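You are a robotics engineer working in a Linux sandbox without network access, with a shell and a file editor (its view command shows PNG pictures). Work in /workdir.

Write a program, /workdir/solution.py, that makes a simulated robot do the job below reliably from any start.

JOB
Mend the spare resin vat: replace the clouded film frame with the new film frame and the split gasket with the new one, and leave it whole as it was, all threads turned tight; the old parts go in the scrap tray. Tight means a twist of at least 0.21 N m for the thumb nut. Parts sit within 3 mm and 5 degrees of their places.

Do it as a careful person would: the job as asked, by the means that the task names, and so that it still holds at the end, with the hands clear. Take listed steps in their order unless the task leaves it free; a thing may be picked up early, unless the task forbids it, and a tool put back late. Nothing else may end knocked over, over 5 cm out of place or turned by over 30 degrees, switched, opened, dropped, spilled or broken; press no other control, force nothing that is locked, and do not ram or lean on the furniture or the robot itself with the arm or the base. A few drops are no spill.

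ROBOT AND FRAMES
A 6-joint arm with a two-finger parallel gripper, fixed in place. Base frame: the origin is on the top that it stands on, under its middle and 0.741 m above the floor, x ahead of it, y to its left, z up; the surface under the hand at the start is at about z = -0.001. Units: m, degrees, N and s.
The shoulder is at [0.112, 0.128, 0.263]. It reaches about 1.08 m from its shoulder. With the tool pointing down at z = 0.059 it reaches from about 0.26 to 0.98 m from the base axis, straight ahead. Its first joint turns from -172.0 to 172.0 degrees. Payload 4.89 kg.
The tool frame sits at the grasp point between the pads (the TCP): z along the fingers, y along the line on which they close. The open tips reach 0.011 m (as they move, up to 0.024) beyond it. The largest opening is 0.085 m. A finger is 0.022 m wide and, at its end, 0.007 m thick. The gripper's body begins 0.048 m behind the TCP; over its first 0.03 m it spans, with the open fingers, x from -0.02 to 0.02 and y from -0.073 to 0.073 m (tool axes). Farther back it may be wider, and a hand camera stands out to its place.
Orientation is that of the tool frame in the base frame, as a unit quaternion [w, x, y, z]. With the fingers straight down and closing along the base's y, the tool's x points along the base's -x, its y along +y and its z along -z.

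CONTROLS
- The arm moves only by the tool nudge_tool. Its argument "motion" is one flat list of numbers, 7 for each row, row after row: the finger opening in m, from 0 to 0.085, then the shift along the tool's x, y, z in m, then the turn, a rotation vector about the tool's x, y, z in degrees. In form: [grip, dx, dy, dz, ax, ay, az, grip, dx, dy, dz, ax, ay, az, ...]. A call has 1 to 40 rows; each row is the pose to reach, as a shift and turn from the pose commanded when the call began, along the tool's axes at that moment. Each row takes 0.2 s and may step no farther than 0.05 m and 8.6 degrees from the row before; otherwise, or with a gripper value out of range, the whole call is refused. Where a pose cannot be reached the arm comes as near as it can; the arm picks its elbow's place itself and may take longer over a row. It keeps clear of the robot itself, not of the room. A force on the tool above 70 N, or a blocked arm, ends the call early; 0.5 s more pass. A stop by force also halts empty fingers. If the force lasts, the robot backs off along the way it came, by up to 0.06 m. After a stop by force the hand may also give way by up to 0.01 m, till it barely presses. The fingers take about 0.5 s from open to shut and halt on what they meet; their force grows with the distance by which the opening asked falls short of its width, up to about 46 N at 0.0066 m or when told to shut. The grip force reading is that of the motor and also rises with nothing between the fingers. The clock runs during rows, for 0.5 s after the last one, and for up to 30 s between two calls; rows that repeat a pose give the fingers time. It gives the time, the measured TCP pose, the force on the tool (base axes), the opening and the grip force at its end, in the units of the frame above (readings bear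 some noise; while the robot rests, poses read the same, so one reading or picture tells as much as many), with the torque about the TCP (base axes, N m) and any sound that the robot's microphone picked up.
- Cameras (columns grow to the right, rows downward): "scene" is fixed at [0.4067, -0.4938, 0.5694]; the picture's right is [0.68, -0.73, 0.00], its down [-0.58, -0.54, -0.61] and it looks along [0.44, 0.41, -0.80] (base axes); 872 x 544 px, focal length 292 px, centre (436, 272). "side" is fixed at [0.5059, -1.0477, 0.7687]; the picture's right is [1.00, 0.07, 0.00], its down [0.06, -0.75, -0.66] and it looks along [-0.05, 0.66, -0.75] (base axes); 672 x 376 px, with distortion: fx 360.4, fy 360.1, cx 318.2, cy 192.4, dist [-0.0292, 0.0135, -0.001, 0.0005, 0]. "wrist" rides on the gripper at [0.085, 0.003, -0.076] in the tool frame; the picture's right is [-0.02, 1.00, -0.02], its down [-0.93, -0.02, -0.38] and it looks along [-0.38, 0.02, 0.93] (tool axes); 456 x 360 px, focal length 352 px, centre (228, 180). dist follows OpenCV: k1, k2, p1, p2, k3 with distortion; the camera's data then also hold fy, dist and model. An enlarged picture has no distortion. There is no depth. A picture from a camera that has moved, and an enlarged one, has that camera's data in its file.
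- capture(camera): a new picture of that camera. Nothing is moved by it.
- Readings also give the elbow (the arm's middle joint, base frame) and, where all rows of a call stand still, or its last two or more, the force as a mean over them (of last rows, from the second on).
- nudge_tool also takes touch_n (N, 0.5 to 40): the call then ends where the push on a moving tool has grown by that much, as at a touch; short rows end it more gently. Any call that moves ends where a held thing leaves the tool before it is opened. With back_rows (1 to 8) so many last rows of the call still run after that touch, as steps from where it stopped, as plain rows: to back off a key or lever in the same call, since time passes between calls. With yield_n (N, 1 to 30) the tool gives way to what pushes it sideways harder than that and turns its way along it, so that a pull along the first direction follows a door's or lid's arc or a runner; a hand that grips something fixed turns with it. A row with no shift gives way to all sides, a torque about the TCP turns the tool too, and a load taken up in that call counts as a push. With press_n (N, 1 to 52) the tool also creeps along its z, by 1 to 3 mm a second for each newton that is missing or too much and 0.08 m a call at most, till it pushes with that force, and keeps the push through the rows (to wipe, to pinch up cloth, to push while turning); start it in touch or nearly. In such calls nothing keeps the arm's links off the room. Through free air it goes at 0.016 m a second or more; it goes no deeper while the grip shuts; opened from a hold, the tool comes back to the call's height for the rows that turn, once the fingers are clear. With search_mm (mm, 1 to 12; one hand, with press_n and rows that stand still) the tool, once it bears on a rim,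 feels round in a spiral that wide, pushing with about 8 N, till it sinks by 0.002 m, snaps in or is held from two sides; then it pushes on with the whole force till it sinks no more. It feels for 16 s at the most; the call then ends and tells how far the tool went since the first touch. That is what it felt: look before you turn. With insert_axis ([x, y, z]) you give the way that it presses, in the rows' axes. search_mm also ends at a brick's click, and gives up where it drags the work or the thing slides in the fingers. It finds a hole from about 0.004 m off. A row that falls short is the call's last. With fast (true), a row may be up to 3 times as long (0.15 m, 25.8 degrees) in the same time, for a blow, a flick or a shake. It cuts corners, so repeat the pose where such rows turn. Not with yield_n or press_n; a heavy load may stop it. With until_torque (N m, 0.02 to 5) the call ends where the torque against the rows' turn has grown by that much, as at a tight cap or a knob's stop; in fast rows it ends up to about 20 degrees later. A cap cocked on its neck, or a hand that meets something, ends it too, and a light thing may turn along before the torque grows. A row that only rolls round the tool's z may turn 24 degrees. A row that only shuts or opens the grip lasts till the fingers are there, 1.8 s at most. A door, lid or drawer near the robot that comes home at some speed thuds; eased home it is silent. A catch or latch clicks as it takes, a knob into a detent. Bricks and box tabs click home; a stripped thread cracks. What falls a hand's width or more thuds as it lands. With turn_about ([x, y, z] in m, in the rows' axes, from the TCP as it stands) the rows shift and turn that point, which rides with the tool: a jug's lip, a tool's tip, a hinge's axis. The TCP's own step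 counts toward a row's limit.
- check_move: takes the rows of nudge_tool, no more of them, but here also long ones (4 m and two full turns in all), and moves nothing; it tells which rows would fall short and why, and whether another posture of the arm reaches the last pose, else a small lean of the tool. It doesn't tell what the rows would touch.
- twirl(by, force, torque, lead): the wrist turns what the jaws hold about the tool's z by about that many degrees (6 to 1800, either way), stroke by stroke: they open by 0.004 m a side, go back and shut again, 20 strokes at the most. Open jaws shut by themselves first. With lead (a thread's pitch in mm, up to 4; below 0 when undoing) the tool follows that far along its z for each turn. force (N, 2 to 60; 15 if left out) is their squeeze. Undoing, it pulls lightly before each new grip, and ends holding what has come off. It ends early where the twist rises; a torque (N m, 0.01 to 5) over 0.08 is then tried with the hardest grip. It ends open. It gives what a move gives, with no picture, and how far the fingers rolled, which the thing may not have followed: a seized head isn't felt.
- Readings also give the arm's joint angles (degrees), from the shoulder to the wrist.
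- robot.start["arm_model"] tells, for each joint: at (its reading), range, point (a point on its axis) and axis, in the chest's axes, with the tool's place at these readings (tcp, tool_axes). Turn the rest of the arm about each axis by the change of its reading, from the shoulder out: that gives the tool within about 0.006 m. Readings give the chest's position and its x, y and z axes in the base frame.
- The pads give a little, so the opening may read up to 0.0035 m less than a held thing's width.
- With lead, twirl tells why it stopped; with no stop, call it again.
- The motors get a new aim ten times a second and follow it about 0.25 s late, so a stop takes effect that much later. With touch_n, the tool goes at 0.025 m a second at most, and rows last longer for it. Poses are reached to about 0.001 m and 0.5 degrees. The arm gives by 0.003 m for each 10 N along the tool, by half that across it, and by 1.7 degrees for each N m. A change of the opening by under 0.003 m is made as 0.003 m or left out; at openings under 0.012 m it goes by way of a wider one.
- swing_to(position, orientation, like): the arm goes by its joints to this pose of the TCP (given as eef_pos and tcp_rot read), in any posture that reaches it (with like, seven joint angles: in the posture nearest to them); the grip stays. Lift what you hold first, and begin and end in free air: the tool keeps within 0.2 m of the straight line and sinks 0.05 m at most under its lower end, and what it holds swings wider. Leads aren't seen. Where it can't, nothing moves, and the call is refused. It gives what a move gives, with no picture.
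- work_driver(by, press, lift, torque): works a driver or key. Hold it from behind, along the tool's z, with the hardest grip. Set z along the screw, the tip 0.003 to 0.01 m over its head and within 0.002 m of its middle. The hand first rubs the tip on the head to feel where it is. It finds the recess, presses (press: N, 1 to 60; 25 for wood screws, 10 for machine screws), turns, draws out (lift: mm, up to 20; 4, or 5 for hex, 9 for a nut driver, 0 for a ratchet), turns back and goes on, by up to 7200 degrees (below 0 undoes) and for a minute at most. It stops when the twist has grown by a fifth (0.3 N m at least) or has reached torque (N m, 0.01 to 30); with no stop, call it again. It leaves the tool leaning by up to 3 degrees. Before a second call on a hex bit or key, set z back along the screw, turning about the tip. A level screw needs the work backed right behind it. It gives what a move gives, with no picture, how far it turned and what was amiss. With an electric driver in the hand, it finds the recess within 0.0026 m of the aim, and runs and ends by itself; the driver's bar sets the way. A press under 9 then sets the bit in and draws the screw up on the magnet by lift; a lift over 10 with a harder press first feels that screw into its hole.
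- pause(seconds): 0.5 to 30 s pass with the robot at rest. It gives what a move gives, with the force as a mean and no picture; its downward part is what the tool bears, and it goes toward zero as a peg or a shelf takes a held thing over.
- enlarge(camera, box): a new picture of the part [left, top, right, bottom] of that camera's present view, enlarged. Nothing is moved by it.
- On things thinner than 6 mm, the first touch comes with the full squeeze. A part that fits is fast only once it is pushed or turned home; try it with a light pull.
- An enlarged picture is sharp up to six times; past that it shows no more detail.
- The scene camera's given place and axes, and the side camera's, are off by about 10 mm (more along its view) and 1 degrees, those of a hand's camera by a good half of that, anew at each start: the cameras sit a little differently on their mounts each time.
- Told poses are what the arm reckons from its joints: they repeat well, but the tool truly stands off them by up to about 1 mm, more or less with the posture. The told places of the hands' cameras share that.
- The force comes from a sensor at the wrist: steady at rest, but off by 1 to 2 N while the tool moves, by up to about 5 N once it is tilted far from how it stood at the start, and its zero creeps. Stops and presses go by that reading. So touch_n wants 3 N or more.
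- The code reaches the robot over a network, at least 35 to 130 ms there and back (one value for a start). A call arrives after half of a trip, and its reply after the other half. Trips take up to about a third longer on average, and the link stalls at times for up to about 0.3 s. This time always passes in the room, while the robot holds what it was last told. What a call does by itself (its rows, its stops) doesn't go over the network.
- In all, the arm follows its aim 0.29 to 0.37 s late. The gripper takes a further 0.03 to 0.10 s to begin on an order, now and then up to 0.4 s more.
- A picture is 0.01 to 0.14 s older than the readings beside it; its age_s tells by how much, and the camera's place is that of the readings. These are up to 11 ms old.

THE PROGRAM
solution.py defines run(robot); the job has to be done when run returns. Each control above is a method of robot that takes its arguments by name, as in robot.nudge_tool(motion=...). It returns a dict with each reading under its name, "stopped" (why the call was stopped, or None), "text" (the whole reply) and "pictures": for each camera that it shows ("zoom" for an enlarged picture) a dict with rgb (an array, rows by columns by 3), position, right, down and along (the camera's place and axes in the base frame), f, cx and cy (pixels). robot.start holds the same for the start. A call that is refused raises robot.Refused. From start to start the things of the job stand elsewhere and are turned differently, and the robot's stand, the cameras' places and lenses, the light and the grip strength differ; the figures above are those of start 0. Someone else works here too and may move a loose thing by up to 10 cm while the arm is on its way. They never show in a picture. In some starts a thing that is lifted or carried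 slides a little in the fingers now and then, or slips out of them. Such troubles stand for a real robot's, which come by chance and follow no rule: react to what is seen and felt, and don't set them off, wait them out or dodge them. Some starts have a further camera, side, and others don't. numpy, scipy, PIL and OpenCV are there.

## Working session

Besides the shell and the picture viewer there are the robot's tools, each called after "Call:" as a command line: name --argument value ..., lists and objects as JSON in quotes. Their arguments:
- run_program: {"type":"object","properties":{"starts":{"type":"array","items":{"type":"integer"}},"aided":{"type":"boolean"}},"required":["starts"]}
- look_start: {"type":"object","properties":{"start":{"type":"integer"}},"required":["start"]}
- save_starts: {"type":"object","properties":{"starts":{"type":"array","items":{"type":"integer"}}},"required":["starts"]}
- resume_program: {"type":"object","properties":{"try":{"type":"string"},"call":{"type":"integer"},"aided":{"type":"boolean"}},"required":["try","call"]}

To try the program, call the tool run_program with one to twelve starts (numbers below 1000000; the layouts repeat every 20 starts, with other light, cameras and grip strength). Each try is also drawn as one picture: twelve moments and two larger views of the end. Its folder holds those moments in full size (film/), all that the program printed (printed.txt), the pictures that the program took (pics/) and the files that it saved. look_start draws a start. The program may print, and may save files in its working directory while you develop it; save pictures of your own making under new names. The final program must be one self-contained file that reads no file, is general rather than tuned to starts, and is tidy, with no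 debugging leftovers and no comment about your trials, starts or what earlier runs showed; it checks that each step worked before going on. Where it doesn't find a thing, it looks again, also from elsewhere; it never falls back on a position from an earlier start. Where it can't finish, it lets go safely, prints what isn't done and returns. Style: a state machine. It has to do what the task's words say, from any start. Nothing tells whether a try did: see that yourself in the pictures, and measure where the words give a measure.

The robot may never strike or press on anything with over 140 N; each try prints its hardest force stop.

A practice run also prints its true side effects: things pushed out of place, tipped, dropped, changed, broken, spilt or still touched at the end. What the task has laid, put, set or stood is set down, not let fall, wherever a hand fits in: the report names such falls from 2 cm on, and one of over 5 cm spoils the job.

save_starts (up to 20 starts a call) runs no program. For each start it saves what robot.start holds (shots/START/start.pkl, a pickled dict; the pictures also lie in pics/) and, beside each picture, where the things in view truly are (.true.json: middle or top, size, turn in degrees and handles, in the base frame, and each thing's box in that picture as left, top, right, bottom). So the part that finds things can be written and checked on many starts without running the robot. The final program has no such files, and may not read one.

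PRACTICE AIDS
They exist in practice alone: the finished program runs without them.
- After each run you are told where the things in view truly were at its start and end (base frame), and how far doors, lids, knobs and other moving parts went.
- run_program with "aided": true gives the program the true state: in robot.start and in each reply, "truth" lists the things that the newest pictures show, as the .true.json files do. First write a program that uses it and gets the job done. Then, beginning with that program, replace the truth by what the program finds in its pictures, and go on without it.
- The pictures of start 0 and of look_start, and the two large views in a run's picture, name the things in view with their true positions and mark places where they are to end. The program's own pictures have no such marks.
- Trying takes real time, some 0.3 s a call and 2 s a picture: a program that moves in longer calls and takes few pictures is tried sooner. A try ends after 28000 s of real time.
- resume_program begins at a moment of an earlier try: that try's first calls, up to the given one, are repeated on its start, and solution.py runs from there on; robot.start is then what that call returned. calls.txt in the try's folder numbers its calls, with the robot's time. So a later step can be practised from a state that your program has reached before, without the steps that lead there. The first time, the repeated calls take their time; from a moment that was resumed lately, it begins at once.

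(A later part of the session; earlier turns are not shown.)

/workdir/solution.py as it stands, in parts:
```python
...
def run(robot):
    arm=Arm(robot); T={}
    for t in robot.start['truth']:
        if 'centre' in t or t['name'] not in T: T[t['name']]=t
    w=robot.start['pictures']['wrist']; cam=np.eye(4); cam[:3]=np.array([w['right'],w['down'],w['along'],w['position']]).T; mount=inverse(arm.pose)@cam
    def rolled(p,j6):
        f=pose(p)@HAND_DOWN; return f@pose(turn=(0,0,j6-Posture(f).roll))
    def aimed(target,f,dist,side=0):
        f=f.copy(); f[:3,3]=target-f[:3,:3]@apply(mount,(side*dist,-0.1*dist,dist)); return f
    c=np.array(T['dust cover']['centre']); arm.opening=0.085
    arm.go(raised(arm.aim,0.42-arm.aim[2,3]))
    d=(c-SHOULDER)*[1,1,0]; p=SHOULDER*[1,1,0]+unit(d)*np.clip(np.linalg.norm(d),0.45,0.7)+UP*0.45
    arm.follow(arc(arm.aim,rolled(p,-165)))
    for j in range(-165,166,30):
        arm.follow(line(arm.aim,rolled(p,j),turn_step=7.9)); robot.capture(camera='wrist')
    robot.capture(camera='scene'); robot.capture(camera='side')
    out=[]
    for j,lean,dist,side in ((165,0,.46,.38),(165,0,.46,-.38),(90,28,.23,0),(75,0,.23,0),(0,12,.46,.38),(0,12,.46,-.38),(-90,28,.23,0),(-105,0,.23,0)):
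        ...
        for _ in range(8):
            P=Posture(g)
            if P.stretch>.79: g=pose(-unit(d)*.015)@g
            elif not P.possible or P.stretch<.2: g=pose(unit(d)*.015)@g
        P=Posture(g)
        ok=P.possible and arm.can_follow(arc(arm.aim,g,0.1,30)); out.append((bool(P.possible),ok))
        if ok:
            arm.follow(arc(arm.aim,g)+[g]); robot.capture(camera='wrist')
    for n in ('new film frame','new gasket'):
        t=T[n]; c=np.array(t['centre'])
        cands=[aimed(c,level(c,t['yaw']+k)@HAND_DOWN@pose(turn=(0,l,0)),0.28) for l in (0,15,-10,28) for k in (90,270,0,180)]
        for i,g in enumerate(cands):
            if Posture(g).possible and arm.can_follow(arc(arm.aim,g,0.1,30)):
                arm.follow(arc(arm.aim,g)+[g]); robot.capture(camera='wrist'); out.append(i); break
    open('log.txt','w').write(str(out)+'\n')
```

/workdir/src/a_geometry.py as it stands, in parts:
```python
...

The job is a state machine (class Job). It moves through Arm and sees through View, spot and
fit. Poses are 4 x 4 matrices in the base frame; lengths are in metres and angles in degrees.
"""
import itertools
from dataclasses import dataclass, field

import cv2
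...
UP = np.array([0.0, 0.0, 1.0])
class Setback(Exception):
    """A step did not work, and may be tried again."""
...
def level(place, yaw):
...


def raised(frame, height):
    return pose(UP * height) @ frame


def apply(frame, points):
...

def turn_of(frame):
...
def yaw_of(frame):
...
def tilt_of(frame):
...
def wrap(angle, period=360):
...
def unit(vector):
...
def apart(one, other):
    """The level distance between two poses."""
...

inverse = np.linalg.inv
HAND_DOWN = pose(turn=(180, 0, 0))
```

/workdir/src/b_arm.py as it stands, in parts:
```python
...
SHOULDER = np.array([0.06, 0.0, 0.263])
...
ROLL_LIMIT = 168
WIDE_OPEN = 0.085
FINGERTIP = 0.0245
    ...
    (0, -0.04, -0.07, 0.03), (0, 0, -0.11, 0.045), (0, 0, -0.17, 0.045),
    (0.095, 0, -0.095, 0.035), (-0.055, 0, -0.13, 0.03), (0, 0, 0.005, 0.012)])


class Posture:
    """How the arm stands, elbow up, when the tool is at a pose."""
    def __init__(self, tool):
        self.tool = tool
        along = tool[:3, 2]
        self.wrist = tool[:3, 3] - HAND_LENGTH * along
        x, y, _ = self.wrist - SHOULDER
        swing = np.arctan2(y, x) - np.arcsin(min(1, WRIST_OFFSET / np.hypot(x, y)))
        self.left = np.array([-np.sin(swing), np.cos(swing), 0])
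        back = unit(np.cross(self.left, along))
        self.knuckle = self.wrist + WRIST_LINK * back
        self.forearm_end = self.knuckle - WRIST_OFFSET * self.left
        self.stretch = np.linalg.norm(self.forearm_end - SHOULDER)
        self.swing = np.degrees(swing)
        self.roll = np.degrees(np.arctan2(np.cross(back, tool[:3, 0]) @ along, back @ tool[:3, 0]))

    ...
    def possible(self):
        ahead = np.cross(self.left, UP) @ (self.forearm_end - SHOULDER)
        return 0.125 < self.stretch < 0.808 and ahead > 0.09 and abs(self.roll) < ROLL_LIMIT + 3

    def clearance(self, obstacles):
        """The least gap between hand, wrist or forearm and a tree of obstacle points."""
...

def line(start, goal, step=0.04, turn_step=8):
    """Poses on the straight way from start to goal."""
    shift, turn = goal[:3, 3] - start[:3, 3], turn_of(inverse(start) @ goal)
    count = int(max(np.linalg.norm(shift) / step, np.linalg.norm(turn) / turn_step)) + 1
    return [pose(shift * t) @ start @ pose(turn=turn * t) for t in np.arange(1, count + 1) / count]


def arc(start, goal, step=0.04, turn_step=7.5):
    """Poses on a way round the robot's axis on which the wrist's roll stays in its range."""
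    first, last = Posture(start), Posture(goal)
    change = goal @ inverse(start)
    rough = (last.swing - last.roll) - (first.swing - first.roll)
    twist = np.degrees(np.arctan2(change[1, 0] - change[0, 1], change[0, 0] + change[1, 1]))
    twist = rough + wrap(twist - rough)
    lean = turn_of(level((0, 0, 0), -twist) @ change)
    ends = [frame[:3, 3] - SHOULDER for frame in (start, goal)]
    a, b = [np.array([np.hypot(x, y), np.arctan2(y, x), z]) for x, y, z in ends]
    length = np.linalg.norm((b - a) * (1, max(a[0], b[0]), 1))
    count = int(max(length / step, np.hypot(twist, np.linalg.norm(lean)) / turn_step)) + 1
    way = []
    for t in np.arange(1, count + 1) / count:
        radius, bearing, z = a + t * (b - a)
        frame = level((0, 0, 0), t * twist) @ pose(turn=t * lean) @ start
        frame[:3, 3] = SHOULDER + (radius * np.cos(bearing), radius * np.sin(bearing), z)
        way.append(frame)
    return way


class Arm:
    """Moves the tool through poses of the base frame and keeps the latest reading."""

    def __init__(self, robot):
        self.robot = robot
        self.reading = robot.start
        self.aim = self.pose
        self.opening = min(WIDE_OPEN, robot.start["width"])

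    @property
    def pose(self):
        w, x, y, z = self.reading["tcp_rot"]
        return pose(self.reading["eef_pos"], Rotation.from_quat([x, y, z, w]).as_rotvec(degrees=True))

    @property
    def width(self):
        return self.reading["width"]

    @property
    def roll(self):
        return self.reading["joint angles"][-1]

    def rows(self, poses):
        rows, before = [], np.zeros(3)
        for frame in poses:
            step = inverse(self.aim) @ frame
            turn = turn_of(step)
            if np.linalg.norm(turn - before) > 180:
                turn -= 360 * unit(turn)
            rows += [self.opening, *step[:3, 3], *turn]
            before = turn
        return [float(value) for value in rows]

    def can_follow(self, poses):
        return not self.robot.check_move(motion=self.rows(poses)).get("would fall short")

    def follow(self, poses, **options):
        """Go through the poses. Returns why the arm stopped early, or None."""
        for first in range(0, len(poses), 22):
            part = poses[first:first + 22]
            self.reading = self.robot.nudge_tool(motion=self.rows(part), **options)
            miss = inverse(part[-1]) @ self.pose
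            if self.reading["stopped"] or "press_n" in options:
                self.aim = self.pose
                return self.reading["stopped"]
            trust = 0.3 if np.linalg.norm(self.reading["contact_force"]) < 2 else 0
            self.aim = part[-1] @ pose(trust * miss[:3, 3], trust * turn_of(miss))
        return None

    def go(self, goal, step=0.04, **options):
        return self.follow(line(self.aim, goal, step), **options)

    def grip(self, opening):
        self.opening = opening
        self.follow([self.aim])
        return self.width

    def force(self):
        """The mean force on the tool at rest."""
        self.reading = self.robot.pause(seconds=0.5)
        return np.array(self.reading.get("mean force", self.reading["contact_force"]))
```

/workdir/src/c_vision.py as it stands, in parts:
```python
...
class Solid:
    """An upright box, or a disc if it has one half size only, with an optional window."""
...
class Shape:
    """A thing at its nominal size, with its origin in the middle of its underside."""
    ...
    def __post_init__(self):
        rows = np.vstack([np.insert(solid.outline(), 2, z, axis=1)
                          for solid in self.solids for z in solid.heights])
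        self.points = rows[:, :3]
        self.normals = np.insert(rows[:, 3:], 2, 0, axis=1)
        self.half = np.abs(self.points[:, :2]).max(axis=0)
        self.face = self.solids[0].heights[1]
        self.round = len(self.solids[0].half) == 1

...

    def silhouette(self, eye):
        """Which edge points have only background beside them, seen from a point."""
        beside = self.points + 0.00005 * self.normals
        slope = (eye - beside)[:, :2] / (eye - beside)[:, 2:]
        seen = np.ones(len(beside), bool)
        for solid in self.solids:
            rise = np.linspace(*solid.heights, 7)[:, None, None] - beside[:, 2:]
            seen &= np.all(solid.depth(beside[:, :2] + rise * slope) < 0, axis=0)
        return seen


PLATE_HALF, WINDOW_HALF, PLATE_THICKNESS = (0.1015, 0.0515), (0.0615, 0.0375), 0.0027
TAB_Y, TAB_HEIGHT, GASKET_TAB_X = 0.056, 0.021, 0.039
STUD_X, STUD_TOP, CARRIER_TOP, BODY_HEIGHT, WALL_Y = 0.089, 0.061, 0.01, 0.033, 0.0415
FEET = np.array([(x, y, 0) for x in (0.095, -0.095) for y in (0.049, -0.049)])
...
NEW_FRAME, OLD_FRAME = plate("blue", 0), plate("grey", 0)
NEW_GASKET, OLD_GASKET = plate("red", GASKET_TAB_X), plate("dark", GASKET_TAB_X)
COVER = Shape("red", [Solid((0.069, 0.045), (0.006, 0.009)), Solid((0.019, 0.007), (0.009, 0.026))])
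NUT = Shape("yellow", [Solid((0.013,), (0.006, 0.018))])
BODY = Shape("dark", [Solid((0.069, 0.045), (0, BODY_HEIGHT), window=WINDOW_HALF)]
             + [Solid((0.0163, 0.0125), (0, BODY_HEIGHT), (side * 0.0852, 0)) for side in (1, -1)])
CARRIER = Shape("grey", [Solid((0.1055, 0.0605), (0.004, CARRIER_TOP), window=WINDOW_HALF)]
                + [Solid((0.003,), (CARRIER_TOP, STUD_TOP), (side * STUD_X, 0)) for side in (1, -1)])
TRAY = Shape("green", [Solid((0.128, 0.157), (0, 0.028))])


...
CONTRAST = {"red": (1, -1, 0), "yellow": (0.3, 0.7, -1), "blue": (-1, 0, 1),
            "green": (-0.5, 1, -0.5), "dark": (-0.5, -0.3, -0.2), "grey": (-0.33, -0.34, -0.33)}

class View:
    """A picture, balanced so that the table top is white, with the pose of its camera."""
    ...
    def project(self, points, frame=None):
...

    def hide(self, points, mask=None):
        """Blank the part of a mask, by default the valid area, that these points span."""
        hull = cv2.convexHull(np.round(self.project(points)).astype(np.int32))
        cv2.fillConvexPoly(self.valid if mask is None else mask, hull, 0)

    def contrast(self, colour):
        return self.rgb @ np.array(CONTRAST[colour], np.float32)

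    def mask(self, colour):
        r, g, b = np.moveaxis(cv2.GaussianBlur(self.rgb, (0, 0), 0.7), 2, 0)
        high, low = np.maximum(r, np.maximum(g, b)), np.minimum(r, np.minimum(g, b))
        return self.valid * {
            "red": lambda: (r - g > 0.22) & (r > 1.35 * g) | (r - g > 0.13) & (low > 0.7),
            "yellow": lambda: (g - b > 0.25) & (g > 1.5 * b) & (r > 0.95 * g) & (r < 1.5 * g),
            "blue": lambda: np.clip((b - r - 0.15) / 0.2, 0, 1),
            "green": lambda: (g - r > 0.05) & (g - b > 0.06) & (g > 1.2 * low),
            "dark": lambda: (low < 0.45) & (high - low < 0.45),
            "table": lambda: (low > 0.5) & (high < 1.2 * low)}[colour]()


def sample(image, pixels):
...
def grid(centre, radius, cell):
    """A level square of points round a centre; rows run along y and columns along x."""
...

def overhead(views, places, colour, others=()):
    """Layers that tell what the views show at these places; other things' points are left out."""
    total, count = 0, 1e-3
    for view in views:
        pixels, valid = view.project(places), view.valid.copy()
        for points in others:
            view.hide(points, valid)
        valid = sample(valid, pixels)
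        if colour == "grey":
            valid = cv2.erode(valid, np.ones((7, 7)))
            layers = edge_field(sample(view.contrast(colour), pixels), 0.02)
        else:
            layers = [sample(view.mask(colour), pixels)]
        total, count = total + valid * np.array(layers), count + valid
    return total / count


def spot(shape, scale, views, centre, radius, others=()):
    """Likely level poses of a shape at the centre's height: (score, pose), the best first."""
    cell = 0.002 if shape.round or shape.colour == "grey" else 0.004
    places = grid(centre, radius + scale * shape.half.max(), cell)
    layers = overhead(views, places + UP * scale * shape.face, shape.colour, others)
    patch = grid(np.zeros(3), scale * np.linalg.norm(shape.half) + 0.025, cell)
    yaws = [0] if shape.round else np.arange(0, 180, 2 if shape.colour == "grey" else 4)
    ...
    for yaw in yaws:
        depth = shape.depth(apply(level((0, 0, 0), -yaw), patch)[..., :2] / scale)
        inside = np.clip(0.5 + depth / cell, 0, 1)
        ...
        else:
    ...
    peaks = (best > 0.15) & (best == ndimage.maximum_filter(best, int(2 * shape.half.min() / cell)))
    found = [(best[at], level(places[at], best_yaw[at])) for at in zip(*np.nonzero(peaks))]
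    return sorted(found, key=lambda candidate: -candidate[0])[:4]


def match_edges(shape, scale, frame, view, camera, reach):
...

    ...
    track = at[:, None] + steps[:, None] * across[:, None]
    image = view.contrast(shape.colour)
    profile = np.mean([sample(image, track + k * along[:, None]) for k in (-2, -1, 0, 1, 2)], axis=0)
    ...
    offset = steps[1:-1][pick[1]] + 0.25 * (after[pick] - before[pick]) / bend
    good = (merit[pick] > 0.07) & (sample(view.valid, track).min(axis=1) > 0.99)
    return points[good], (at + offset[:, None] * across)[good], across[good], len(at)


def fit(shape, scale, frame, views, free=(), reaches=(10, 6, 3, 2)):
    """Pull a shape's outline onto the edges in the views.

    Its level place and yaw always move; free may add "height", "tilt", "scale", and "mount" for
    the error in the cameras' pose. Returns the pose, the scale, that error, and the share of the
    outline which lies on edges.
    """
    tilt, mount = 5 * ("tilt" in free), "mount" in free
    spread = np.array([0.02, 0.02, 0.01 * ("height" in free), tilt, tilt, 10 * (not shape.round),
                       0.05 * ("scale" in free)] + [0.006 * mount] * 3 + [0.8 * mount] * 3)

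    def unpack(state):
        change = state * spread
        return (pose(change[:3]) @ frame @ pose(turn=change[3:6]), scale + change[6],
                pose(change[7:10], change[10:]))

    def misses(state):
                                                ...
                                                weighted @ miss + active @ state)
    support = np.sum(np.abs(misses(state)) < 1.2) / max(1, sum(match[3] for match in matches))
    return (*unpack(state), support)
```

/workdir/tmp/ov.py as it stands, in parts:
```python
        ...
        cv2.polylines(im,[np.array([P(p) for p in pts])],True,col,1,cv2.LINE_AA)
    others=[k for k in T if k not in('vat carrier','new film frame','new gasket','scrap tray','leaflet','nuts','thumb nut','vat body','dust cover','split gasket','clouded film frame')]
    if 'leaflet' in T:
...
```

```bash
cd /workdir && python3 - <<'E'
import re
p='src/a_geometry.py'; s=open(p).read()
s=s.replace('''The job is a state machine (class Job). It moves through Arm and sees through View, spot and
fit. Poses are 4 x 4 matrices in the base frame; lengths are in metres and angles in degrees.''','''The job is a state machine (class Job). Arm does the moving, and Bench keeps track of where the
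things are. Poses are 4 x 4 matrices in the base frame; lengths are in metres, angles in degrees.''')
s=s.replace("from dataclasses import dataclass, field","from dataclasses import dataclass")
s=s.replace('''inverse = np.linalg.inv
''','''def lattice(*axes):
    """All points with these x, y and z values."""
    return np.array(list(itertools.product(*axes)), float)


def cheapest(options):
    """The options, tuples that begin with a cost, in order; the impossible ones are left out."""
    return sorted((option for option in options if np.isfinite(option[0])), key=lambda o: o[0])


inverse = np.linalg.inv
''')
s=s.replace('''def raised(frame''','''def yawed(angle):
    return pose(turn=(0, 0, angle))


def raised(frame''')
open(p,'w').write(s)

p='src/b_arm.py'; s=open(p).read()
s=s.replace('''(0, 0, 0.005, 0.012)])
''','''(0, 0, 0.005, 0.012)])
STAND = lattice(np.linspace(-0.13, 0.165, 20), np.linspace(-0.25, 0.135, 26), (0.06, 0.08, 0.1))
''')
s=s.replace("level((0, 0, 0), -twist)","yawed(-twist)").replace("level((0, 0, 0), t * twist)","yawed(t * twist)")
s=s.replace('''def line(start''','''def hanging(place, roll):
    """The tool pointing down at a place, with the wrist at this roll."""
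    tool = pose(place) @ HAND_DOWN
    return tool @ yawed(roll - Posture(tool).roll)


def within_reach(tool):
    """The pose, shifted towards or away from the robot's axis till the arm gets there."""
    outward = unit((tool[:3, 3] - SHOULDER) * (1, 1, 0))
    for _ in range(30):
        posture = Posture(tool)
        if posture.stretch < 0.8 and posture.ahead > 0.13:
            break
        tool = pose(outward * (-0.01 if posture.stretch > 0.5 else 0.01)) @ tool
    return tool


def line(start''')
s=s.replace('''        self.swing = np.degrees(swing)
''','''        self.ahead = np.cross(self.left, UP) @ (self.forearm_end - SHOULDER)
        self.swing = np.degrees(swing)
''')
s=s.replace('''        ahead = np.cross(self.left, UP) @ (self.forearm_end - SHOULDER)
        return 0.125 < self.stretch < 0.808 and ahead > 0.09 and''','''        return 0.125 < self.stretch < 0.808 and self.ahead > 0.09 and''')
s=s[:s.index('class Arm:')]+'''class Arm:
    """Moves the tool through poses of the base frame and keeps the latest reading."""

    def __init__(self, robot):
        self.robot = robot
        self.reading = robot.start
        self.aim = self.pose
        self.opening = min(WIDE_OPEN, robot.start["width"])
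        self.obstacles = cKDTree(STAND)

    @property
    def pose(self):
        w, x, y, z = self.reading["tcp_rot"]
        return pose(self.reading["eef_pos"], Rotation.from_quat([x, y, z, w]).as_rotvec(degrees=True))

    @property
    def width(self):
        return self.reading["width"]

    @property
    def roll(self):
        return self.reading["joint angles"][-1]

    @property
    def twist(self):
        """The torque against a clockwise turn of the tool."""
        return -self.pose[:3, 2] @ self.reading["wrist_torque"]

    def gap(self, tool, load=None):
        """The least gap between the obstacles and the arm or a load, given as points of the tool."""
        gap = Posture(tool).clearance(self.obstacles)
        return gap if load is None else min(gap, self.obstacles.query(apply(tool, load))[0].min())

    def strain(self, tool, load=None):
        """How unwelcome a pose is: zero when at ease, infinite when out of reach."""
        posture = Posture(tool)
        if not posture.possible:
            return np.inf
        return (100 * max(0, 0.035 - self.gap(tool, load)) + max(0, abs(posture.roll) - 150) / 20
                + 60 * max(0, posture.stretch - 0.785, 0.15 - posture.ahead))

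    def rows(self, poses):
        rows, before = [], np.zeros(3)
        for frame in poses:
            step = inverse(self.aim) @ frame
            turn = turn_of(step)
            if np.linalg.norm(turn - before) > 180:
                turn -= 360 * unit(turn)
            rows += [self.opening, *step[:3, 3], *turn]
            before = turn
        return [float(value) for value in rows]

    def can_follow(self, poses):
        return not self.robot.check_move(motion=self.rows(poses)).get("would fall short")

    def can_reach(self, goal, *further):
        return self.can_follow(self.route(goal)[::-4][::-1] + list(further))

    def route(self, goal, load=None):
        """The lowest way to a goal that keeps clear of the obstacles."""
        wanted = min(0.03, self.gap(self.aim, load), self.gap(goal, load)) - 0.005
        options = []
        for height in (0, 0.2, 0.3, 0.4):
            first, last = [within_reach(raised(end, height - end[2, 3])) if end[2, 3] < height else end
                           for end in (self.aim, goal)]
            way = line(self.aim, first) + arc(first, last) + line(last, goal)
            shortfall = wanted - min(self.gap(tool, load) for tool in way)
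            options.append((shortfall, way))
            if shortfall < 0:
                break
        return cheapest(options)[0][1]

    def follow(self, poses, **options):
        """Go through the poses. Returns whether a touch or twist that was asked for came first."""
        for first in range(0, len(poses), 22):
            part = poses[first:first + 22]
            self.reading = self.robot.nudge_tool(motion=self.rows(part), **options)
            stopped = self.reading["stopped"]
            if stopped or "press_n" in options:
                self.aim = self.pose
                if stopped and (not options or "left the tool" in stopped):
                    raise Setback(stopped)
                return True
            miss = inverse(part[-1]) @ self.pose
            trust = 0.3 if np.linalg.norm(self.reading["contact_force"]) < 2 else 0
            self.aim = part[-1] @ pose(trust * miss[:3, 3], trust * turn_of(miss))
        return False

    def go(self, goal, step=0.04, **options):
        return self.follow(line(self.aim, goal, step), **options)

    def travel(self, goal, load=None):
        way = self.route(goal, load)
        if not self.can_follow(way[::-4][::-1]):
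            raise Setback("the arm cannot get there")
        self.follow(way)

    def roll_to(self, roll, lead=0.0, step=23.5, **options):
        """Roll the wrist, advancing by the lead with each full turn."""
        turn = roll - self.roll
        turns = np.linspace(0, turn, int(abs(turn) / step) + 2)[1:]
        return self.follow([self.aim @ level(UP * lead * t / 360, t) for t in turns], **options)

    def grip(self, opening):
        self.opening = opening
        self.follow([self.aim])
        return self.width

    def force(self):
        """The mean force on the tool at rest."""
        self.reading = self.robot.pause(seconds=0.5)
        return np.array(self.reading.get("mean force", self.reading["contact_force"]))
'''
open(p,'w').write(s)

p='src/c_vision.py'; s=open(p).read()
s=s.replace("(0.1015, 0.0515), (0.0615, 0.0375), 0.0027","(0.1017, 0.0517), (0.0618, 0.0378), 0.003")
s=s.replace('COVER = Shape("red", [Solid((0.069, 0.045)','COVER = Shape("red", [Solid((0.0693, 0.0452)')
s=s.replace('''[Solid((0.069, 0.045), (0, BODY_HEIGHT), window=WINDOW_HALF)]''','''[Solid((0.0698, 0.0458), (0, BODY_HEIGHT), window=WINDOW_HALF)]''')
s=s.replace("(0.004, CARRIER_TOP), window=WINDOW_HALF)","(0.004, CARRIER_TOP), window=(0.063, 0.0385))")
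s=s.replace('"green": (-0.5, 1, -0.5)','"green": (-0.5, 0, -0.5)')
s=s.replace('''        self.face = self''','''        self.height = self.points[:, 2].max()
        self.face = self''')
s=s.replace('''    def silhouette(self''','''    def box(self, count=2):
        """Points that fill the bounding box's top and bottom."""
        return lattice(*np.linspace(-self.half, self.half, count).T, (0, self.height))

    def silhouette(self''')
a=s.index('    def hide('); b=s.index('    def contrast(')
s=s[:a]+'''    def hide(self, points):
        """Disregard the part of the picture that these points span."""
        pixels = self.project(points)
        pixels = np.round(pixels[np.abs(pixels).max(axis=1) < 1e4]).astype(np.int32)
        if len(pixels):
            cv2.fillConvexPoly(self.valid, cv2.convexHull(pixels), 0)

'''+s[b:]
s=s.replace('''"dark": lambda: (low < 0.45) & (high - low < 0.45),''','''"dark": lambda: np.clip(3 - 4 * low, 0, 1) * (high - low < 0.45) * (g < r + 0.08),''')
a=s.index('def overhead('); b=s.index('        if colour == "grey":')
s=s[:a]+'''def overhead(views, places, colour):
    """Layers that tell what the views show at these places."""
    total, count = 0, 1e-3
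    for view in views:
        pixels = view.project(places)
        valid = sample(view.valid, pixels)
'''+s[b:]
s=s.replace("centre, radius, others=()):","centre, radius):").replace("shape.colour, others)","shape.colour)").replace("level((0, 0, 0), -yaw)","yawed(-yaw)")
s=s.replace('''    found = [(best[at]''','''    peaks &= np.abs(places - centre).max(axis=2) <= radius
    found = [(best[at]''')
s=s.replace('''    good = (merit[pick] > 0.07) & (sample(view.valid, track).min(axis=1) > 0.99)
    return points[good], (at + offset[:, None] * across)[good], across[good], len(at)''','''    shown = sample(view.valid, track).min(axis=1) > 0.99
    good = shown & (merit[pick] > 0.07)
    return points[good], (at + offset[:, None] * across)[good], across[good], shown''')
s=s.replace('''    Its level place and yaw always move; free may add "height", "tilt", "scale", and "mount" for
    the error in the cameras' pose. Returns the pose, the scale, that error, and the share of the
    outline which lies on edges.''','''    Its level place and yaw always move; free may add "height", "tilt", "scale", "sides" for
    length and width apart, and "mount" for the error in the cameras' pose. Returns the pose, the
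    scale along each axis, that error, and the share of the outline which lies on edges.''')
s=s.replace('''    tilt, mount = 5 * ("tilt" in free), "mount" in free
''','''    tilt, mount = 5 * ("tilt" in free), "mount" in free
''')
s=s.replace('''+ [0.006 * mount] * 3 + [0.8 * mount] * 3)''','''+ [0.006 * mount] * 3 + [0.8 * mount] * 3
                      + [0.1 * ("sides" in free)] * 2 + [0])''')
s=s.replace('''scale + change[6],
                pose(change[7:10], change[10:]))''','''
                scale + change[6] + change[13:], pose(change[7:10], change[10:13]))''').replace("change[3:6]), \n","change[3:6]),\n")
s=s.replace('''    support = np.sum(np.abs(misses(state)) < 1.2) / max(1, sum(match[3] for match in matches))
    return (*unpack(state), support)''','''    shown = np.concatenate([match[3] for match in matches])
    support = np.sum(np.abs(misses(state)) < 1.2) / max(shown.sum(), 0.5 * len(shown) / len(views))
    return (*unpack(state), support)


def triangulate(views):
    """The places of small marks that two of the views share."""
    marks, places = [], [np.zeros((0, 3))]
    for view in views:
        grey = np.clip(200 * view.rgb.mean(axis=2), 0, 255).astype(np.uint8)
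        keys, looks = cv2.SIFT_create(contrastThreshold=0.03).detectAndCompute(grey, np.uint8(view.valid))
        if len(keys) > 5:
            marks.append((view, np.array([key.pt for key in keys]), looks))
    for (one, spots, looks), (other, other_spots, other_looks) in itertools.combinations(marks, 2):
        pairs = cv2.BFMatcher(crossCheck=True).match(looks, other_looks)
        a, b = spots[[p.queryIdx for p in pairs]], other_spots[[p.trainIdx for p in pairs]]
        found = cv2.triangulatePoints(*[v.lens @ inverse(v.frame)[:3] for v in (one, other)], a.T, b.T)
        found = (found[:3] / found[3]).T
        miss = np.linalg.norm([one.project(found) - a, other.project(found) - b], axis=2).max(axis=0)
        places.append(found[(miss < 1) & [p.distance < 250 for p in pairs]])
    return np.vstack(places)


def leaning_card(points, table, viewer):
    """Points all over the leaflet, a card that leans away from the viewer, from marks on it."""
    count, card = 15, np.zeros((0, 3))
    for yaw in range(0, 360, 2):
        frame = level((*viewer[:2], table), yaw)
        along, away, height = apply(inverse(frame), points).T
        foot = away - LEAFLET_SLOPE * height
        near = (np.abs(foot - np.arange(0.08, 0.6, 0.004)[:, None]) < 0.008)
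        on = near[near.sum(axis=1).argmax()]
        if on.sum() > count:
            count, (left, right) = on.sum(), np.percentile(along[on], (2, 98))
            unseen = np.clip(LEAFLET_WIDTH - (right - left), 0.03, 0.15)
            card = lattice(np.arange(left - unseen, right + unseen, 0.01), [np.median(foot[on])],
                           np.arange(0, LEAFLET_HEIGHT, 0.01))
            card = apply(frame, card + card[:, 2:] * (0, LEAFLET_SLOPE, 0))
    return card''')
s=s.replace('''(0, 0.028))])
''','''(0, 0.029))])
LEAFLET_WIDTH, LEAFLET_HEIGHT, LEAFLET_SLOPE = 0.42, 0.29, 0.55
''')
open(p,'w').write(s)
E
cat > src/d_bench.py <<'E'


# ---------------------------------------------------------------------------- bench

@dataclass(eq=False)
class Part:
    """A part of the vat. The fingertips go to its hold and close along its y axis."""
    name: str
    shape: Shape
    seat: tuple
    hold: tuple
    thickness: float
    place: np.ndarray = None


OPEN_FINGER = lattice((-0.03, 0.022), (0.033, 0.09), (-0.03, 0.018))
MAP_CELL = 0.005


class Bench:
    """What is known about the table and the things on it, and the looking that tells it."""

    def __init__(self, robot, arm):
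        self.robot, self.arm = robot, arm
        self.mount = inverse(arm.pose) @ View(robot.start["pictures"]["wrist"]).frame
        self.mount_error = np.eye(4)
        self.fixed_cameras = [name for name in ("scene", "side") if name in robot.start["pictures"]]
        self.scale, self.table = 1.02, 0.0
        self.carrier = Part("carrier", CARRIER, (0, 0, 0), (-0.045, 0.0495, 0.004), 0.022)
        self.old_frame = Part("clouded frame", OLD_FRAME, (0, 0, 0.01), (0, TAB_Y, 0.0055), 0.005)
        self.new_frame = Part("new frame", NEW_FRAME, (0, 0, 0.01), (0, TAB_Y, 0.0055), 0.005)
        tab = (GASKET_TAB_X, TAB_Y, 0.0055)
        self.old_gasket = Part("split gasket", OLD_GASKET, (0, 0, 0.013), tab, 0.005)
        self.new_gasket = Part("new gasket", NEW_GASKET, (0, 0, 0.013), tab, 0.005)
        self.body = Part("vat body", BODY, (0, 0, 0.016), (0, WALL_Y, 0.018), 0.0085)
        self.cover = Part("dust cover", COVER, (0, 0, 0.043), (0, 0, 0.0125), 0.014)
        self.nuts = [Part("thumb nut", NUT, (x, 0, 0.049), (0, 0, 0.005), 0.025) for x in (STUD_X, -STUD_X)]
        self.spares = [self.new_frame, self.new_gasket]
        self.stack = [self.carrier, self.old_frame, self.old_gasket, self.body, *self.nuts, self.cover]
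        self.parts = self.stack + self.spares
        self.leaflet = np.zeros((0, 3))
        self.tray = self.map = self.open_table = None

    def seat(self, part, carrier=None):
        """Where a part belongs on the carrier."""
        return (self.carrier.place if carrier is None else carrier) @ pose(self.scale * np.array(part.seat))

    def set_vat(self, carrier):
        for part in self.stack:
            part.place = self.seat(part, carrier)

    def flat(self, place):
        return level((*place[:2, 3], self.table), yaw_of(place))

    # -- taking pictures

    def picture(self):
        view = View(self.robot.capture(camera="wrist")["pictures"]["wrist"])
        view.frame = view.frame @ self.mount_error
        for side in (1, -1):
            view.hide(apply(self.arm.pose, OPEN_FINGER * (1, side, 1)))
        view.hide(self.leaflet)
        return view

    def aimed(self, tool, target, distance, aside=0.0):
        """The tool, shifted so that its camera has the target in view at this distance."""
        ahead = apply(tool @ self.mount, distance * np.array([aside, -0.1, 1]))
        return pose(target[:3, 3] - ahead) @ tool

    def look_at(self, target, distance, earlier=()):
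        """A picture of a place, taken from elsewhere than the earlier ones."""
        options = []
        for lean, yaw in itertools.product((0, 15, -12, 28), (90, 270, 0, 180)):
            tool = yawed(yaw_of(target) + yaw) @ HAND_DOWN @ pose(turn=(0, lean, 0))
            wanted = self.aimed(tool, target, distance)
            tool = within_reach(wanted)
            cost = (self.arm.strain(tool) + abs(lean) / 15 + 0.5 * (yaw % 180 == 0)
                    + 10 * apart(tool, wanted) / distance + abs(Posture(tool).roll - self.arm.roll) / 300
                    + 3 * sum(apart(tool @ self.mount, view.frame) < 0.12 for view in earlier))
            options.append((cost, tool))
        for _, tool in cheapest(options):
            if self.arm.can_reach(tool):
                self.arm.opening = WIDE_OPEN
                self.arm.travel(tool)
                return self.picture()
        raise Setback("there is no place to look from")

    def circle(self, target, stations):
        """Pictures of a place from those stations (roll, lean, distance, aside) that are free."""
        views = []
        for roll, lean, distance, aside in stations:
            tool = target
            for _ in range(3):
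                tool = hanging(tool[:3, 3], roll) @ pose(turn=(0, lean, 0))
                tool = within_reach(self.aimed(tool, target, distance, aside))
            if self.arm.gap(tool) > 0.025 and Posture(tool).possible and self.arm.can_reach(tool):
                self.arm.travel(tool)
                views.append(self.picture())
        return views

    def from_afar(self, shape, height):
        """Rough places of a shape in the fixed cameras, the likeliest first."""
        found = []
        for name in self.fixed_cameras:
            view = View(self.robot.capture(camera=name)["pictures"][name])
            found += spot(shape, self.scale, [view], np.array([0.1, 0, self.table + height]), 1.0)
        return [place for _, place in cheapest((-score, place) for score, place in found if score > 0.45)]

    # -- the first look round

    def sight_vat(self):
        """The rough place of the vat's cover, confirmed by the wrist camera."""
        ahead = np.degrees(np.arctan2(self.arm.pose[1, 3], self.arm.pose[0, 3]))
        sweep = [yawed(ahead + turn) @ pose((reach, 0, 0.04))
                 for turn in (0, 40, -40, 80, -80) for reach in (0.4, 0.75)]
        for guess in self.from_afar(COVER, 0.04)[:3] + sweep:
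            try:
                found = spot(COVER, self.scale, [self.look_at(guess, 0.5)], guess[:3, 3], 0.3)
            except Setback:
                continue
            if found and found[0][0] > 0.65:
                return found[0][1]
        raise Setback("the vat is not to be seen")

    def calibrate(self, views):
        """Fit the cover, the parts' size and the wrist camera's true seat to the views."""
        place, scale, error, support = fit(COVER, self.scale, self.cover.place, views,
                                           ("height", "tilt", "scale", "mount"), (24, 16, 10, 6, 3, 2))
        if support < 0.7:
            raise Setback("the views of the vat do not agree")
        for view in views:
            view.frame = view.frame @ error
        self.scale, self.mount_error = scale[0], self.mount_error @ error
        self.set_vat(place @ pose(-self.scale * np.array(self.cover.seat)))

    def survey(self):
        cover = self.sight_vat()
        outward = (cover[:3, 3] - SHOULDER) * (1, 1, 0)
        above = SHOULDER * (1, 1, 0) + unit(outward) * np.clip(np.linalg.norm(outward), 0.45, 0.7) + 0.45 * UP
        rolls = np.arange(-165, 166, 30)[::1 if self.arm.roll < 0 else -1]
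        views = []
        for roll in rolls:
            self.arm.travel(hanging(above, roll))
            views.append(self.picture())
        found = spot(COVER, self.scale, views, cover[:3, 3], 0.15)
        if not found:
            raise Setback("the vat is gone")
        self.cover.place = cover = found[0][1]
        views += self.circle(cover, [(roll, lean, 0.46, aside) for roll, lean in ((rolls[-1], 0), (0, 12))
                                     for aside in (0.38, -0.38)])
        self.calibrate(views)
        self.table = self.carrier.place[2, 3]
        marks = triangulate(views)
        marks = marks[(np.abs(marks[:, 2] - self.table - 0.16) < 0.13)
                      & (np.linalg.norm((marks - cover[:3, 3])[:, :2], axis=1) > 0.15)]
        self.leaflet = leaning_card(marks, self.table, cover[:3, 3])
        self.arm.obstacles = cKDTree(np.vstack([STAND, self.leaflet]))
        for view in views:
            view.hide(self.leaflet)
        views += self.circle(cover, [(90, 28, 0.23, 0), (75, 0, 0.23, 0), (-90, 28, 0.23, 0), (-105, 0, 0.23, 0)])
        self.calibrate(views)
        for view in views:
            self.hide_vat(view)
        for part in self.spares:
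            part.place = fit(part.shape, self.scale, self.sight(part.shape, views), views, ("height",))[0]
        self.table = np.median([part.place[2, 3] for part in (self.carrier, *self.spares)])
        for part in self.spares:
            part.place = self.flat(part.place)
            part.place = self.same_way(part.place, self.carrier.place)
        if not self.trapped():
            self.set_vat(self.flat(self.carrier.place))
        self.tray = self.sight(TRAY, views)
        self.map_table(views)

    def sight(self, shape, views):
        """The rough place of a thing that lies on the table."""
        found = spot(shape, self.scale, views, self.flat(self.carrier.place)[:3, 3], 0.6)
        places = [place for score, place in found if score > 0.4] or self.from_afar(shape, 0)
        if not places:
            raise Setback(f"the {shape.colour} thing is not to be seen")
        return places[0]

    def map_table(self, views):
        """Map how far each spot is from the table's edge and from whatever is not a part."""
        self.map = grid(self.flat(self.carrier.place)[:3, 3], 0.5, MAP_CELL)
        bare = ndimage.binary_opening(overhead(views, self.map, "table")[0] > 0.6, iterations=3)
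        covered = self.room_from(self.parts) < 0.03
        labels, _ = ndimage.label(bare | covered)
        bare &= labels == labels[len(labels) // 2, len(labels) // 2]
        top = cv2.fillConvexPoly(np.zeros(bare.shape), cv2.convexHull(np.argwhere(bare.T)), 1) > 0
        free = ndimage.binary_closing(bare | covered & top, iterations=3)
        self.open_table = MAP_CELL * ndimage.distance_transform_edt(free)

    # -- keeping track

    def hide_vat(self, view):
        for part in self.stack:
            for solid in part.shape.solids:
                view.hide(apply(part.place, self.scale * Shape("", [solid]).points))

    @staticmethod
    def same_way(place, like):
        """The pose of a part that looks alike both ways round, turned as nearly as it can be like another."""
        return place @ yawed(180 * (abs(wrap(yaw_of(place) - yaw_of(like))) > 90))

    def match(self, part, views, radius, heights, free=()):
        """The best place of a part in the views near where it was, or None."""
        twins = [other for other in self.parts if other is not part and (
            other.shape is part.shape or other not in self.stack and part.shape.colour == "grey")]
        guesses = [(-score, guess) for z in heights
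                   for score, guess in spot(part.shape, self.scale, views, np.append(part.place[:2, 3], z), radius)
                   if score > 0.3 and all(apart(guess, twin.place) > 0.02 for twin in twins)]
        options = []
        for _, guess in cheapest(guesses)[:4]:
            guess = self.same_way(guess, part.place)
            if not free:
                guess = pose(guess[:3, 3] - part.place[:3, 3]) @ part.place @ yawed(
                    0 if part.shape.round else yaw_of(guess) - yaw_of(part.place))
            place, _, _, support = fit(part.shape, self.scale, guess, views, free)
            options.append((-support if support > 0.45 else np.inf, place))
        return next((place for _, place in cheapest(options)), None)

    def views_of(self, part, *distances):
        views = []
        for distance in distances:
            views.append(self.look_at(raised(part.place, part.shape.face), distance, views))
            if part in self.spares:
                self.hide_vat(views[-1])
        return views

    def find(self, part):
        """Bring a part's place up to date. Where it isn't as expected, look farther and from elsewhere."""
        near = 0.22 if part.shape.round else 0.28
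        place = self.match(part, self.views_of(part, near), 0.02, [part.place[2, 3]])
        for distances, radius in (((0.42, 0.42), 0.16), ((0.55, 0.55, 0.55), 0.45)):
            if place is None:
                place = self.search(part, self.views_of(part, *distances), radius)
                if place is not None:
                    part.place = place
                    place = self.search(part, self.views_of(part, near, near), 0.03)
        if place is None:
            raise Setback(f"the {part.name} is not to be seen")
        part.place = place

    def search(self, part, views, radius):
        """Like match, for a part that may lie aslant or on top of something."""
        place = self.match(part, views, radius, self.table + np.array([0, 0.016, 0.033, 0.05]), ("height", "tilt"))
        for z in (self.table, self.table + self.scale * part.seat[2]):
            if place is not None and abs(place[2, 3] - z) < 0.0025 and tilt_of(place) < 2 + 6 * part.shape.round:
                return level((*place[:2, 3], z), yaw_of(place))
        return place

    def find_vat(self):
        """Find the topmost big part of the vat, and let the others follow if it has moved."""
        top = [part for part in self.stack if part not in self.nuts][-1]
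        self.find(top)
        if self.off_seat(top) > 0.0025:
            self.set_vat(top.place @ pose(-self.scale * np.array(top.seat)))

    def off_seat(self, part):
        """How far the worse end of a part is from where it belongs."""
        seat = self.seat(part)
        ends = lattice([0] if part.shape.round else (STUD_X, -STUD_X), [0], [0])
        return np.linalg.norm(apply(self.same_way(part.place, seat), ends) - apply(seat, ends), axis=1).max()

    def find_tray(self):
        """Find the scrap tray; its y axis is the long one."""
        views = [self.look_at(self.tray @ yawed(90), 0.48)]
        for _ in range(3):
            views.append(self.look_at(self.tray @ yawed(90), 0.48, views))
            for _, guess in spot(TRAY, 1.0, views, self.tray[:3, 3], 0.25)[:1]:
                place, size, _, support = fit(TRAY, 1.0, self.flat(guess), views, ("sides",), (24, 16, 10, 6, 3))
                length, width = size[:2] * TRAY.half
                self.tray = self.same_way(place @ yawed(90 * (length > width)), self.tray)
                if support > 0.5:
                    return
        raise Setback("the scrap tray is not to be seen")

    # -- room on the table

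    def room_from(self, parts, points=None):
        """How far points, by default the map's, lie outside the footprints of the parts."""
        points = self.map if points is None else points
        return np.min([(np.abs(apply(inverse(self.flat(part.place)), points)[..., :2])
                        - self.scale * part.shape.half).max(axis=-1) for part in parts], axis=0)

    def trapped(self):
        """The spare parts that reach under the vat."""
        return [part for part in self.spares
                if self.room_from([self.carrier], apply(part.place, self.scale * part.shape.points)).min() < 0.001]

    def free_places(self, part, others, margin, turns):
        """Places on the table for a part, as (cost, pose): near, little turned and roomy is best."""
        room = np.minimum(self.open_table, self.room_from(others))
        distance = np.linalg.norm(self.map - self.flat(self.carrier.place)[:3, 3], axis=2)
        reach = np.linalg.norm((self.map - SHOULDER)[..., :2], axis=2)
        patch = grid(np.zeros(3), self.scale * np.linalg.norm(part.shape.half), MAP_CELL)
        options = []
        for turn in turns:
            yaw = yaw_of(part.place) + turn
            footprint = np.all(np.abs(apply(yawed(-yaw), patch)[..., :2]) <= self.scale * part.shape.half, axis=2)
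            gap = cv2.erode(room, np.uint8(footprint))
            cost = (10 * distance + abs(turn) / 60 + 100 * np.maximum(0, margin - gap)
                    + 40 * np.maximum(0, np.abs(reach - 0.58) - 0.22))
            best = (gap > 0.008) & (cost == ndimage.minimum_filter(cost, 7))
            options += [(cost[at], level(self.map[at], yaw)) for at in zip(*np.nonzero(best))]
        return cheapest(options)[:16]
E
cat > src/e_job.py <<'E'


# ---------------------------------------------------------------------------- hand

THREAD_PITCH = 0.001
TIGHT = 0.35


class Hand:
    """Takes, carries, sets down and turns the parts."""

    def __init__(self, arm, bench):
        self.arm, self.bench = arm, bench
        self.held = self.grip = None

    def grips(self, part, holds=None):
        """The ways to hold a part, as (cost, pose of the tool in the part's frame)."""
        x, y, z = part.hold
        yaws, leans = ((0, 90, 180, 270), [0]) if part.shape.round else ((0, 180), (0, 12, -12, 24, -24, 32, -32))
        options = []
        for hold, yaw, lean in itertools.product(holds or {(x, y, z), (-x, -y, z)}, yaws, leans):
            tip = self.bench.scale * np.array(hold) + UP * 0.011 * np.sin(np.radians(abs(lean)))
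            options.append((abs(lean) / 10, level(tip, yaw) @ HAND_DOWN @ pose(turn=(0, lean, 0)) @ pose(-UP * FINGERTIP)))
        return options

    def load(self, part, grip):
        return apply(inverse(grip), self.bench.scale * part.shape.box(7))

    def aloft(self, place):
        """A part's pose, raised till it passes over the vat."""
        return raised(place, max(0.01, self.bench.table + 0.08 * self.bench.scale - place[2, 3]))

    def plan(self, part, goals, grips=None):
        """The grip and the goal, out of (cost, pose) options, that suit the arm best."""
        def strain(place, grip):
            return max(self.arm.strain(at @ grip, self.load(part, grip)) for at in (place, self.aloft(place)))
        grips = cheapest((cost + strain(part.place, grip), grip) for cost, grip in grips or self.grips(part))
        options = [(cost + extra + strain(goal, grip), grip, goal) for cost, grip in grips for extra, goal in goals]
        for _, grip, goal in cheapest(options)[:12]:
            if all(self.arm.can_reach(self.aloft(at) @ grip, at @ grip) for at in (part.place, goal)):
                return grip, goal
        raise Setback(f"the {part.name} is out of reach")

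    def take(self, part, grip):
        """Close the fingers on a part."""
        arm, tool = self.arm, part.place @ grip
        arm.opening = self.bench.scale * part.thickness + 0.013
        arm.travel(self.aloft(part.place) @ grip)
        arm.go(part.place @ pose(UP * min(0.03, arm.aim[2, 3] - tool[2, 3])) @ grip)
        if arm.go(tool, 0.005, touch_n=6) and arm.pose[2, 3] > tool[2, 3] + 0.003:
            raise Setback(f"the fingers met something on their way to the {part.name}")
        if abs(arm.grip(0) - self.bench.scale * part.thickness) > 0.003:
            raise Setback(f"the fingers did not get the {part.name}")

    def lift(self, part, grip):
        """Draw a gripped part up, clear of everything."""
        arm = self.arm
        place = arm.aim @ inverse(grip)
        rise = self.aloft(place)[2, 3] - place[2, 3]
        if arm.go(place @ pose(UP * rise) @ grip, 0.005, touch_n=10 if part is self.bench.body else 7):
            arm.go(place @ grip, 0.005, touch_n=10)
            raise Setback(f"the {part.name} is held fast")
        self.held, self.grip = part, grip
        for group in (self.bench.stack, self.bench.spares):
            if part in group:
                group.remove(part)

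    def carry(self, goal):
        self.arm.travel(self.aloft(goal) @ self.grip, self.load(self.held, self.grip))
        if not self.holding():
            raise Setback(f"the {self.held.name} slipped out")

    def holding(self):
        return self.held is not None and self.arm.width > 0.5 * self.held.thickness

    def lower(self, goal):
        """Lower the held part till it bears on something. Returns how far above the goal that is."""
        tool = goal @ self.grip
        if not self.arm.go(raised(tool, -0.008), 0.003, touch_n=7 if self.held is self.bench.body else 4):
            raise Setback(f"there is nothing under the {self.held.name}")
        return self.arm.pose[2, 3] - tool[2, 3]

    def set_down(self, goal):
        self.carry(goal)
        if self.lower(goal) > 0.018:
            raise Setback(f"something is in the way of the {self.held.name}")
        self.held.place = goal
        self.let_go()

    def insert(self, goal, slack):
        """Lower the held part into its seat, feeling for the way in if it stops short."""
        self.carry(goal)
        if self.lower(goal) > slack:
            down = [float(value) for value in -self.arm.aim[2, :3]]
            self.arm.follow([self.arm.aim] * 3, press_n=4, search_mm=5, insert_axis=down)
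            if (self.arm.pose - goal @ self.grip)[2, 3] > slack:
                raise Setback(f"the {self.held.name} does not go into its seat")
        self.held.place = goal

    def let_go(self):
        """Open the fingers a little and draw them up."""
        arm, self.held = self.arm, None
        arm.grip(min(WIDE_OPEN, max(arm.opening, arm.width + 0.011)))
        height = self.bench.table + 0.085 * self.bench.scale + FINGERTIP
        arm.go(raised(arm.aim, max(0, height - arm.aim[2, 3])), 0.025)

    def drag(self, part, goal):
        """Tip the vat up on one foot, by its body or its bare carrier, and slide it to the goal."""
        bench, arm = self.bench, self.arm
        start, seat = bench.flat(bench.carrier.place), pose(bench.scale * np.array(part.seat))
        feet = bench.scale * FEET
        if bench.spares:
            tracks = np.array([apply(at, feet) for at in [start] + line(start, goal, 0.01)])
            feet = feet[np.argsort(-bench.room_from(bench.spares, tracks).min(axis=0))]
        foot = feet[0]
        depth = 0.008 if part is bench.body and foot[0] * foot[1] < 0 else part.hold[2]
        hold = (-0.045 * np.sign(foot[0]), -part.hold[1] * np.sign(foot[1]), depth)
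        axis = unit(np.cross(hold - foot, UP))
        tip = pose(foot, axis * (12 if bench.trapped() else 3)) @ pose(-foot)
        grips = [(cost + max(arm.strain(at @ tip @ seat @ grip) for at in (start, goal)), grip)
                 for cost, grip in self.grips(part, [hold])]
        grip, _ = self.plan(part, [(0, goal @ seat)], grips)
        self.take(part, grip)
        for at in (start @ tip, goal @ tip, goal):
            arm.follow(line(arm.aim, at @ seat @ grip, 0.007, 2))
        bench.set_vat(goal)
        self.let_go()

    def swing(self):
        """The ends of the widest roll of the wrist that keeps the hand off the obstacles."""
        rolls = np.linspace(-ROLL_LIMIT, ROLL_LIMIT, 29)
        gaps = np.array([self.arm.gap(self.arm.aim @ yawed(roll - self.arm.roll)) for roll in rolls])
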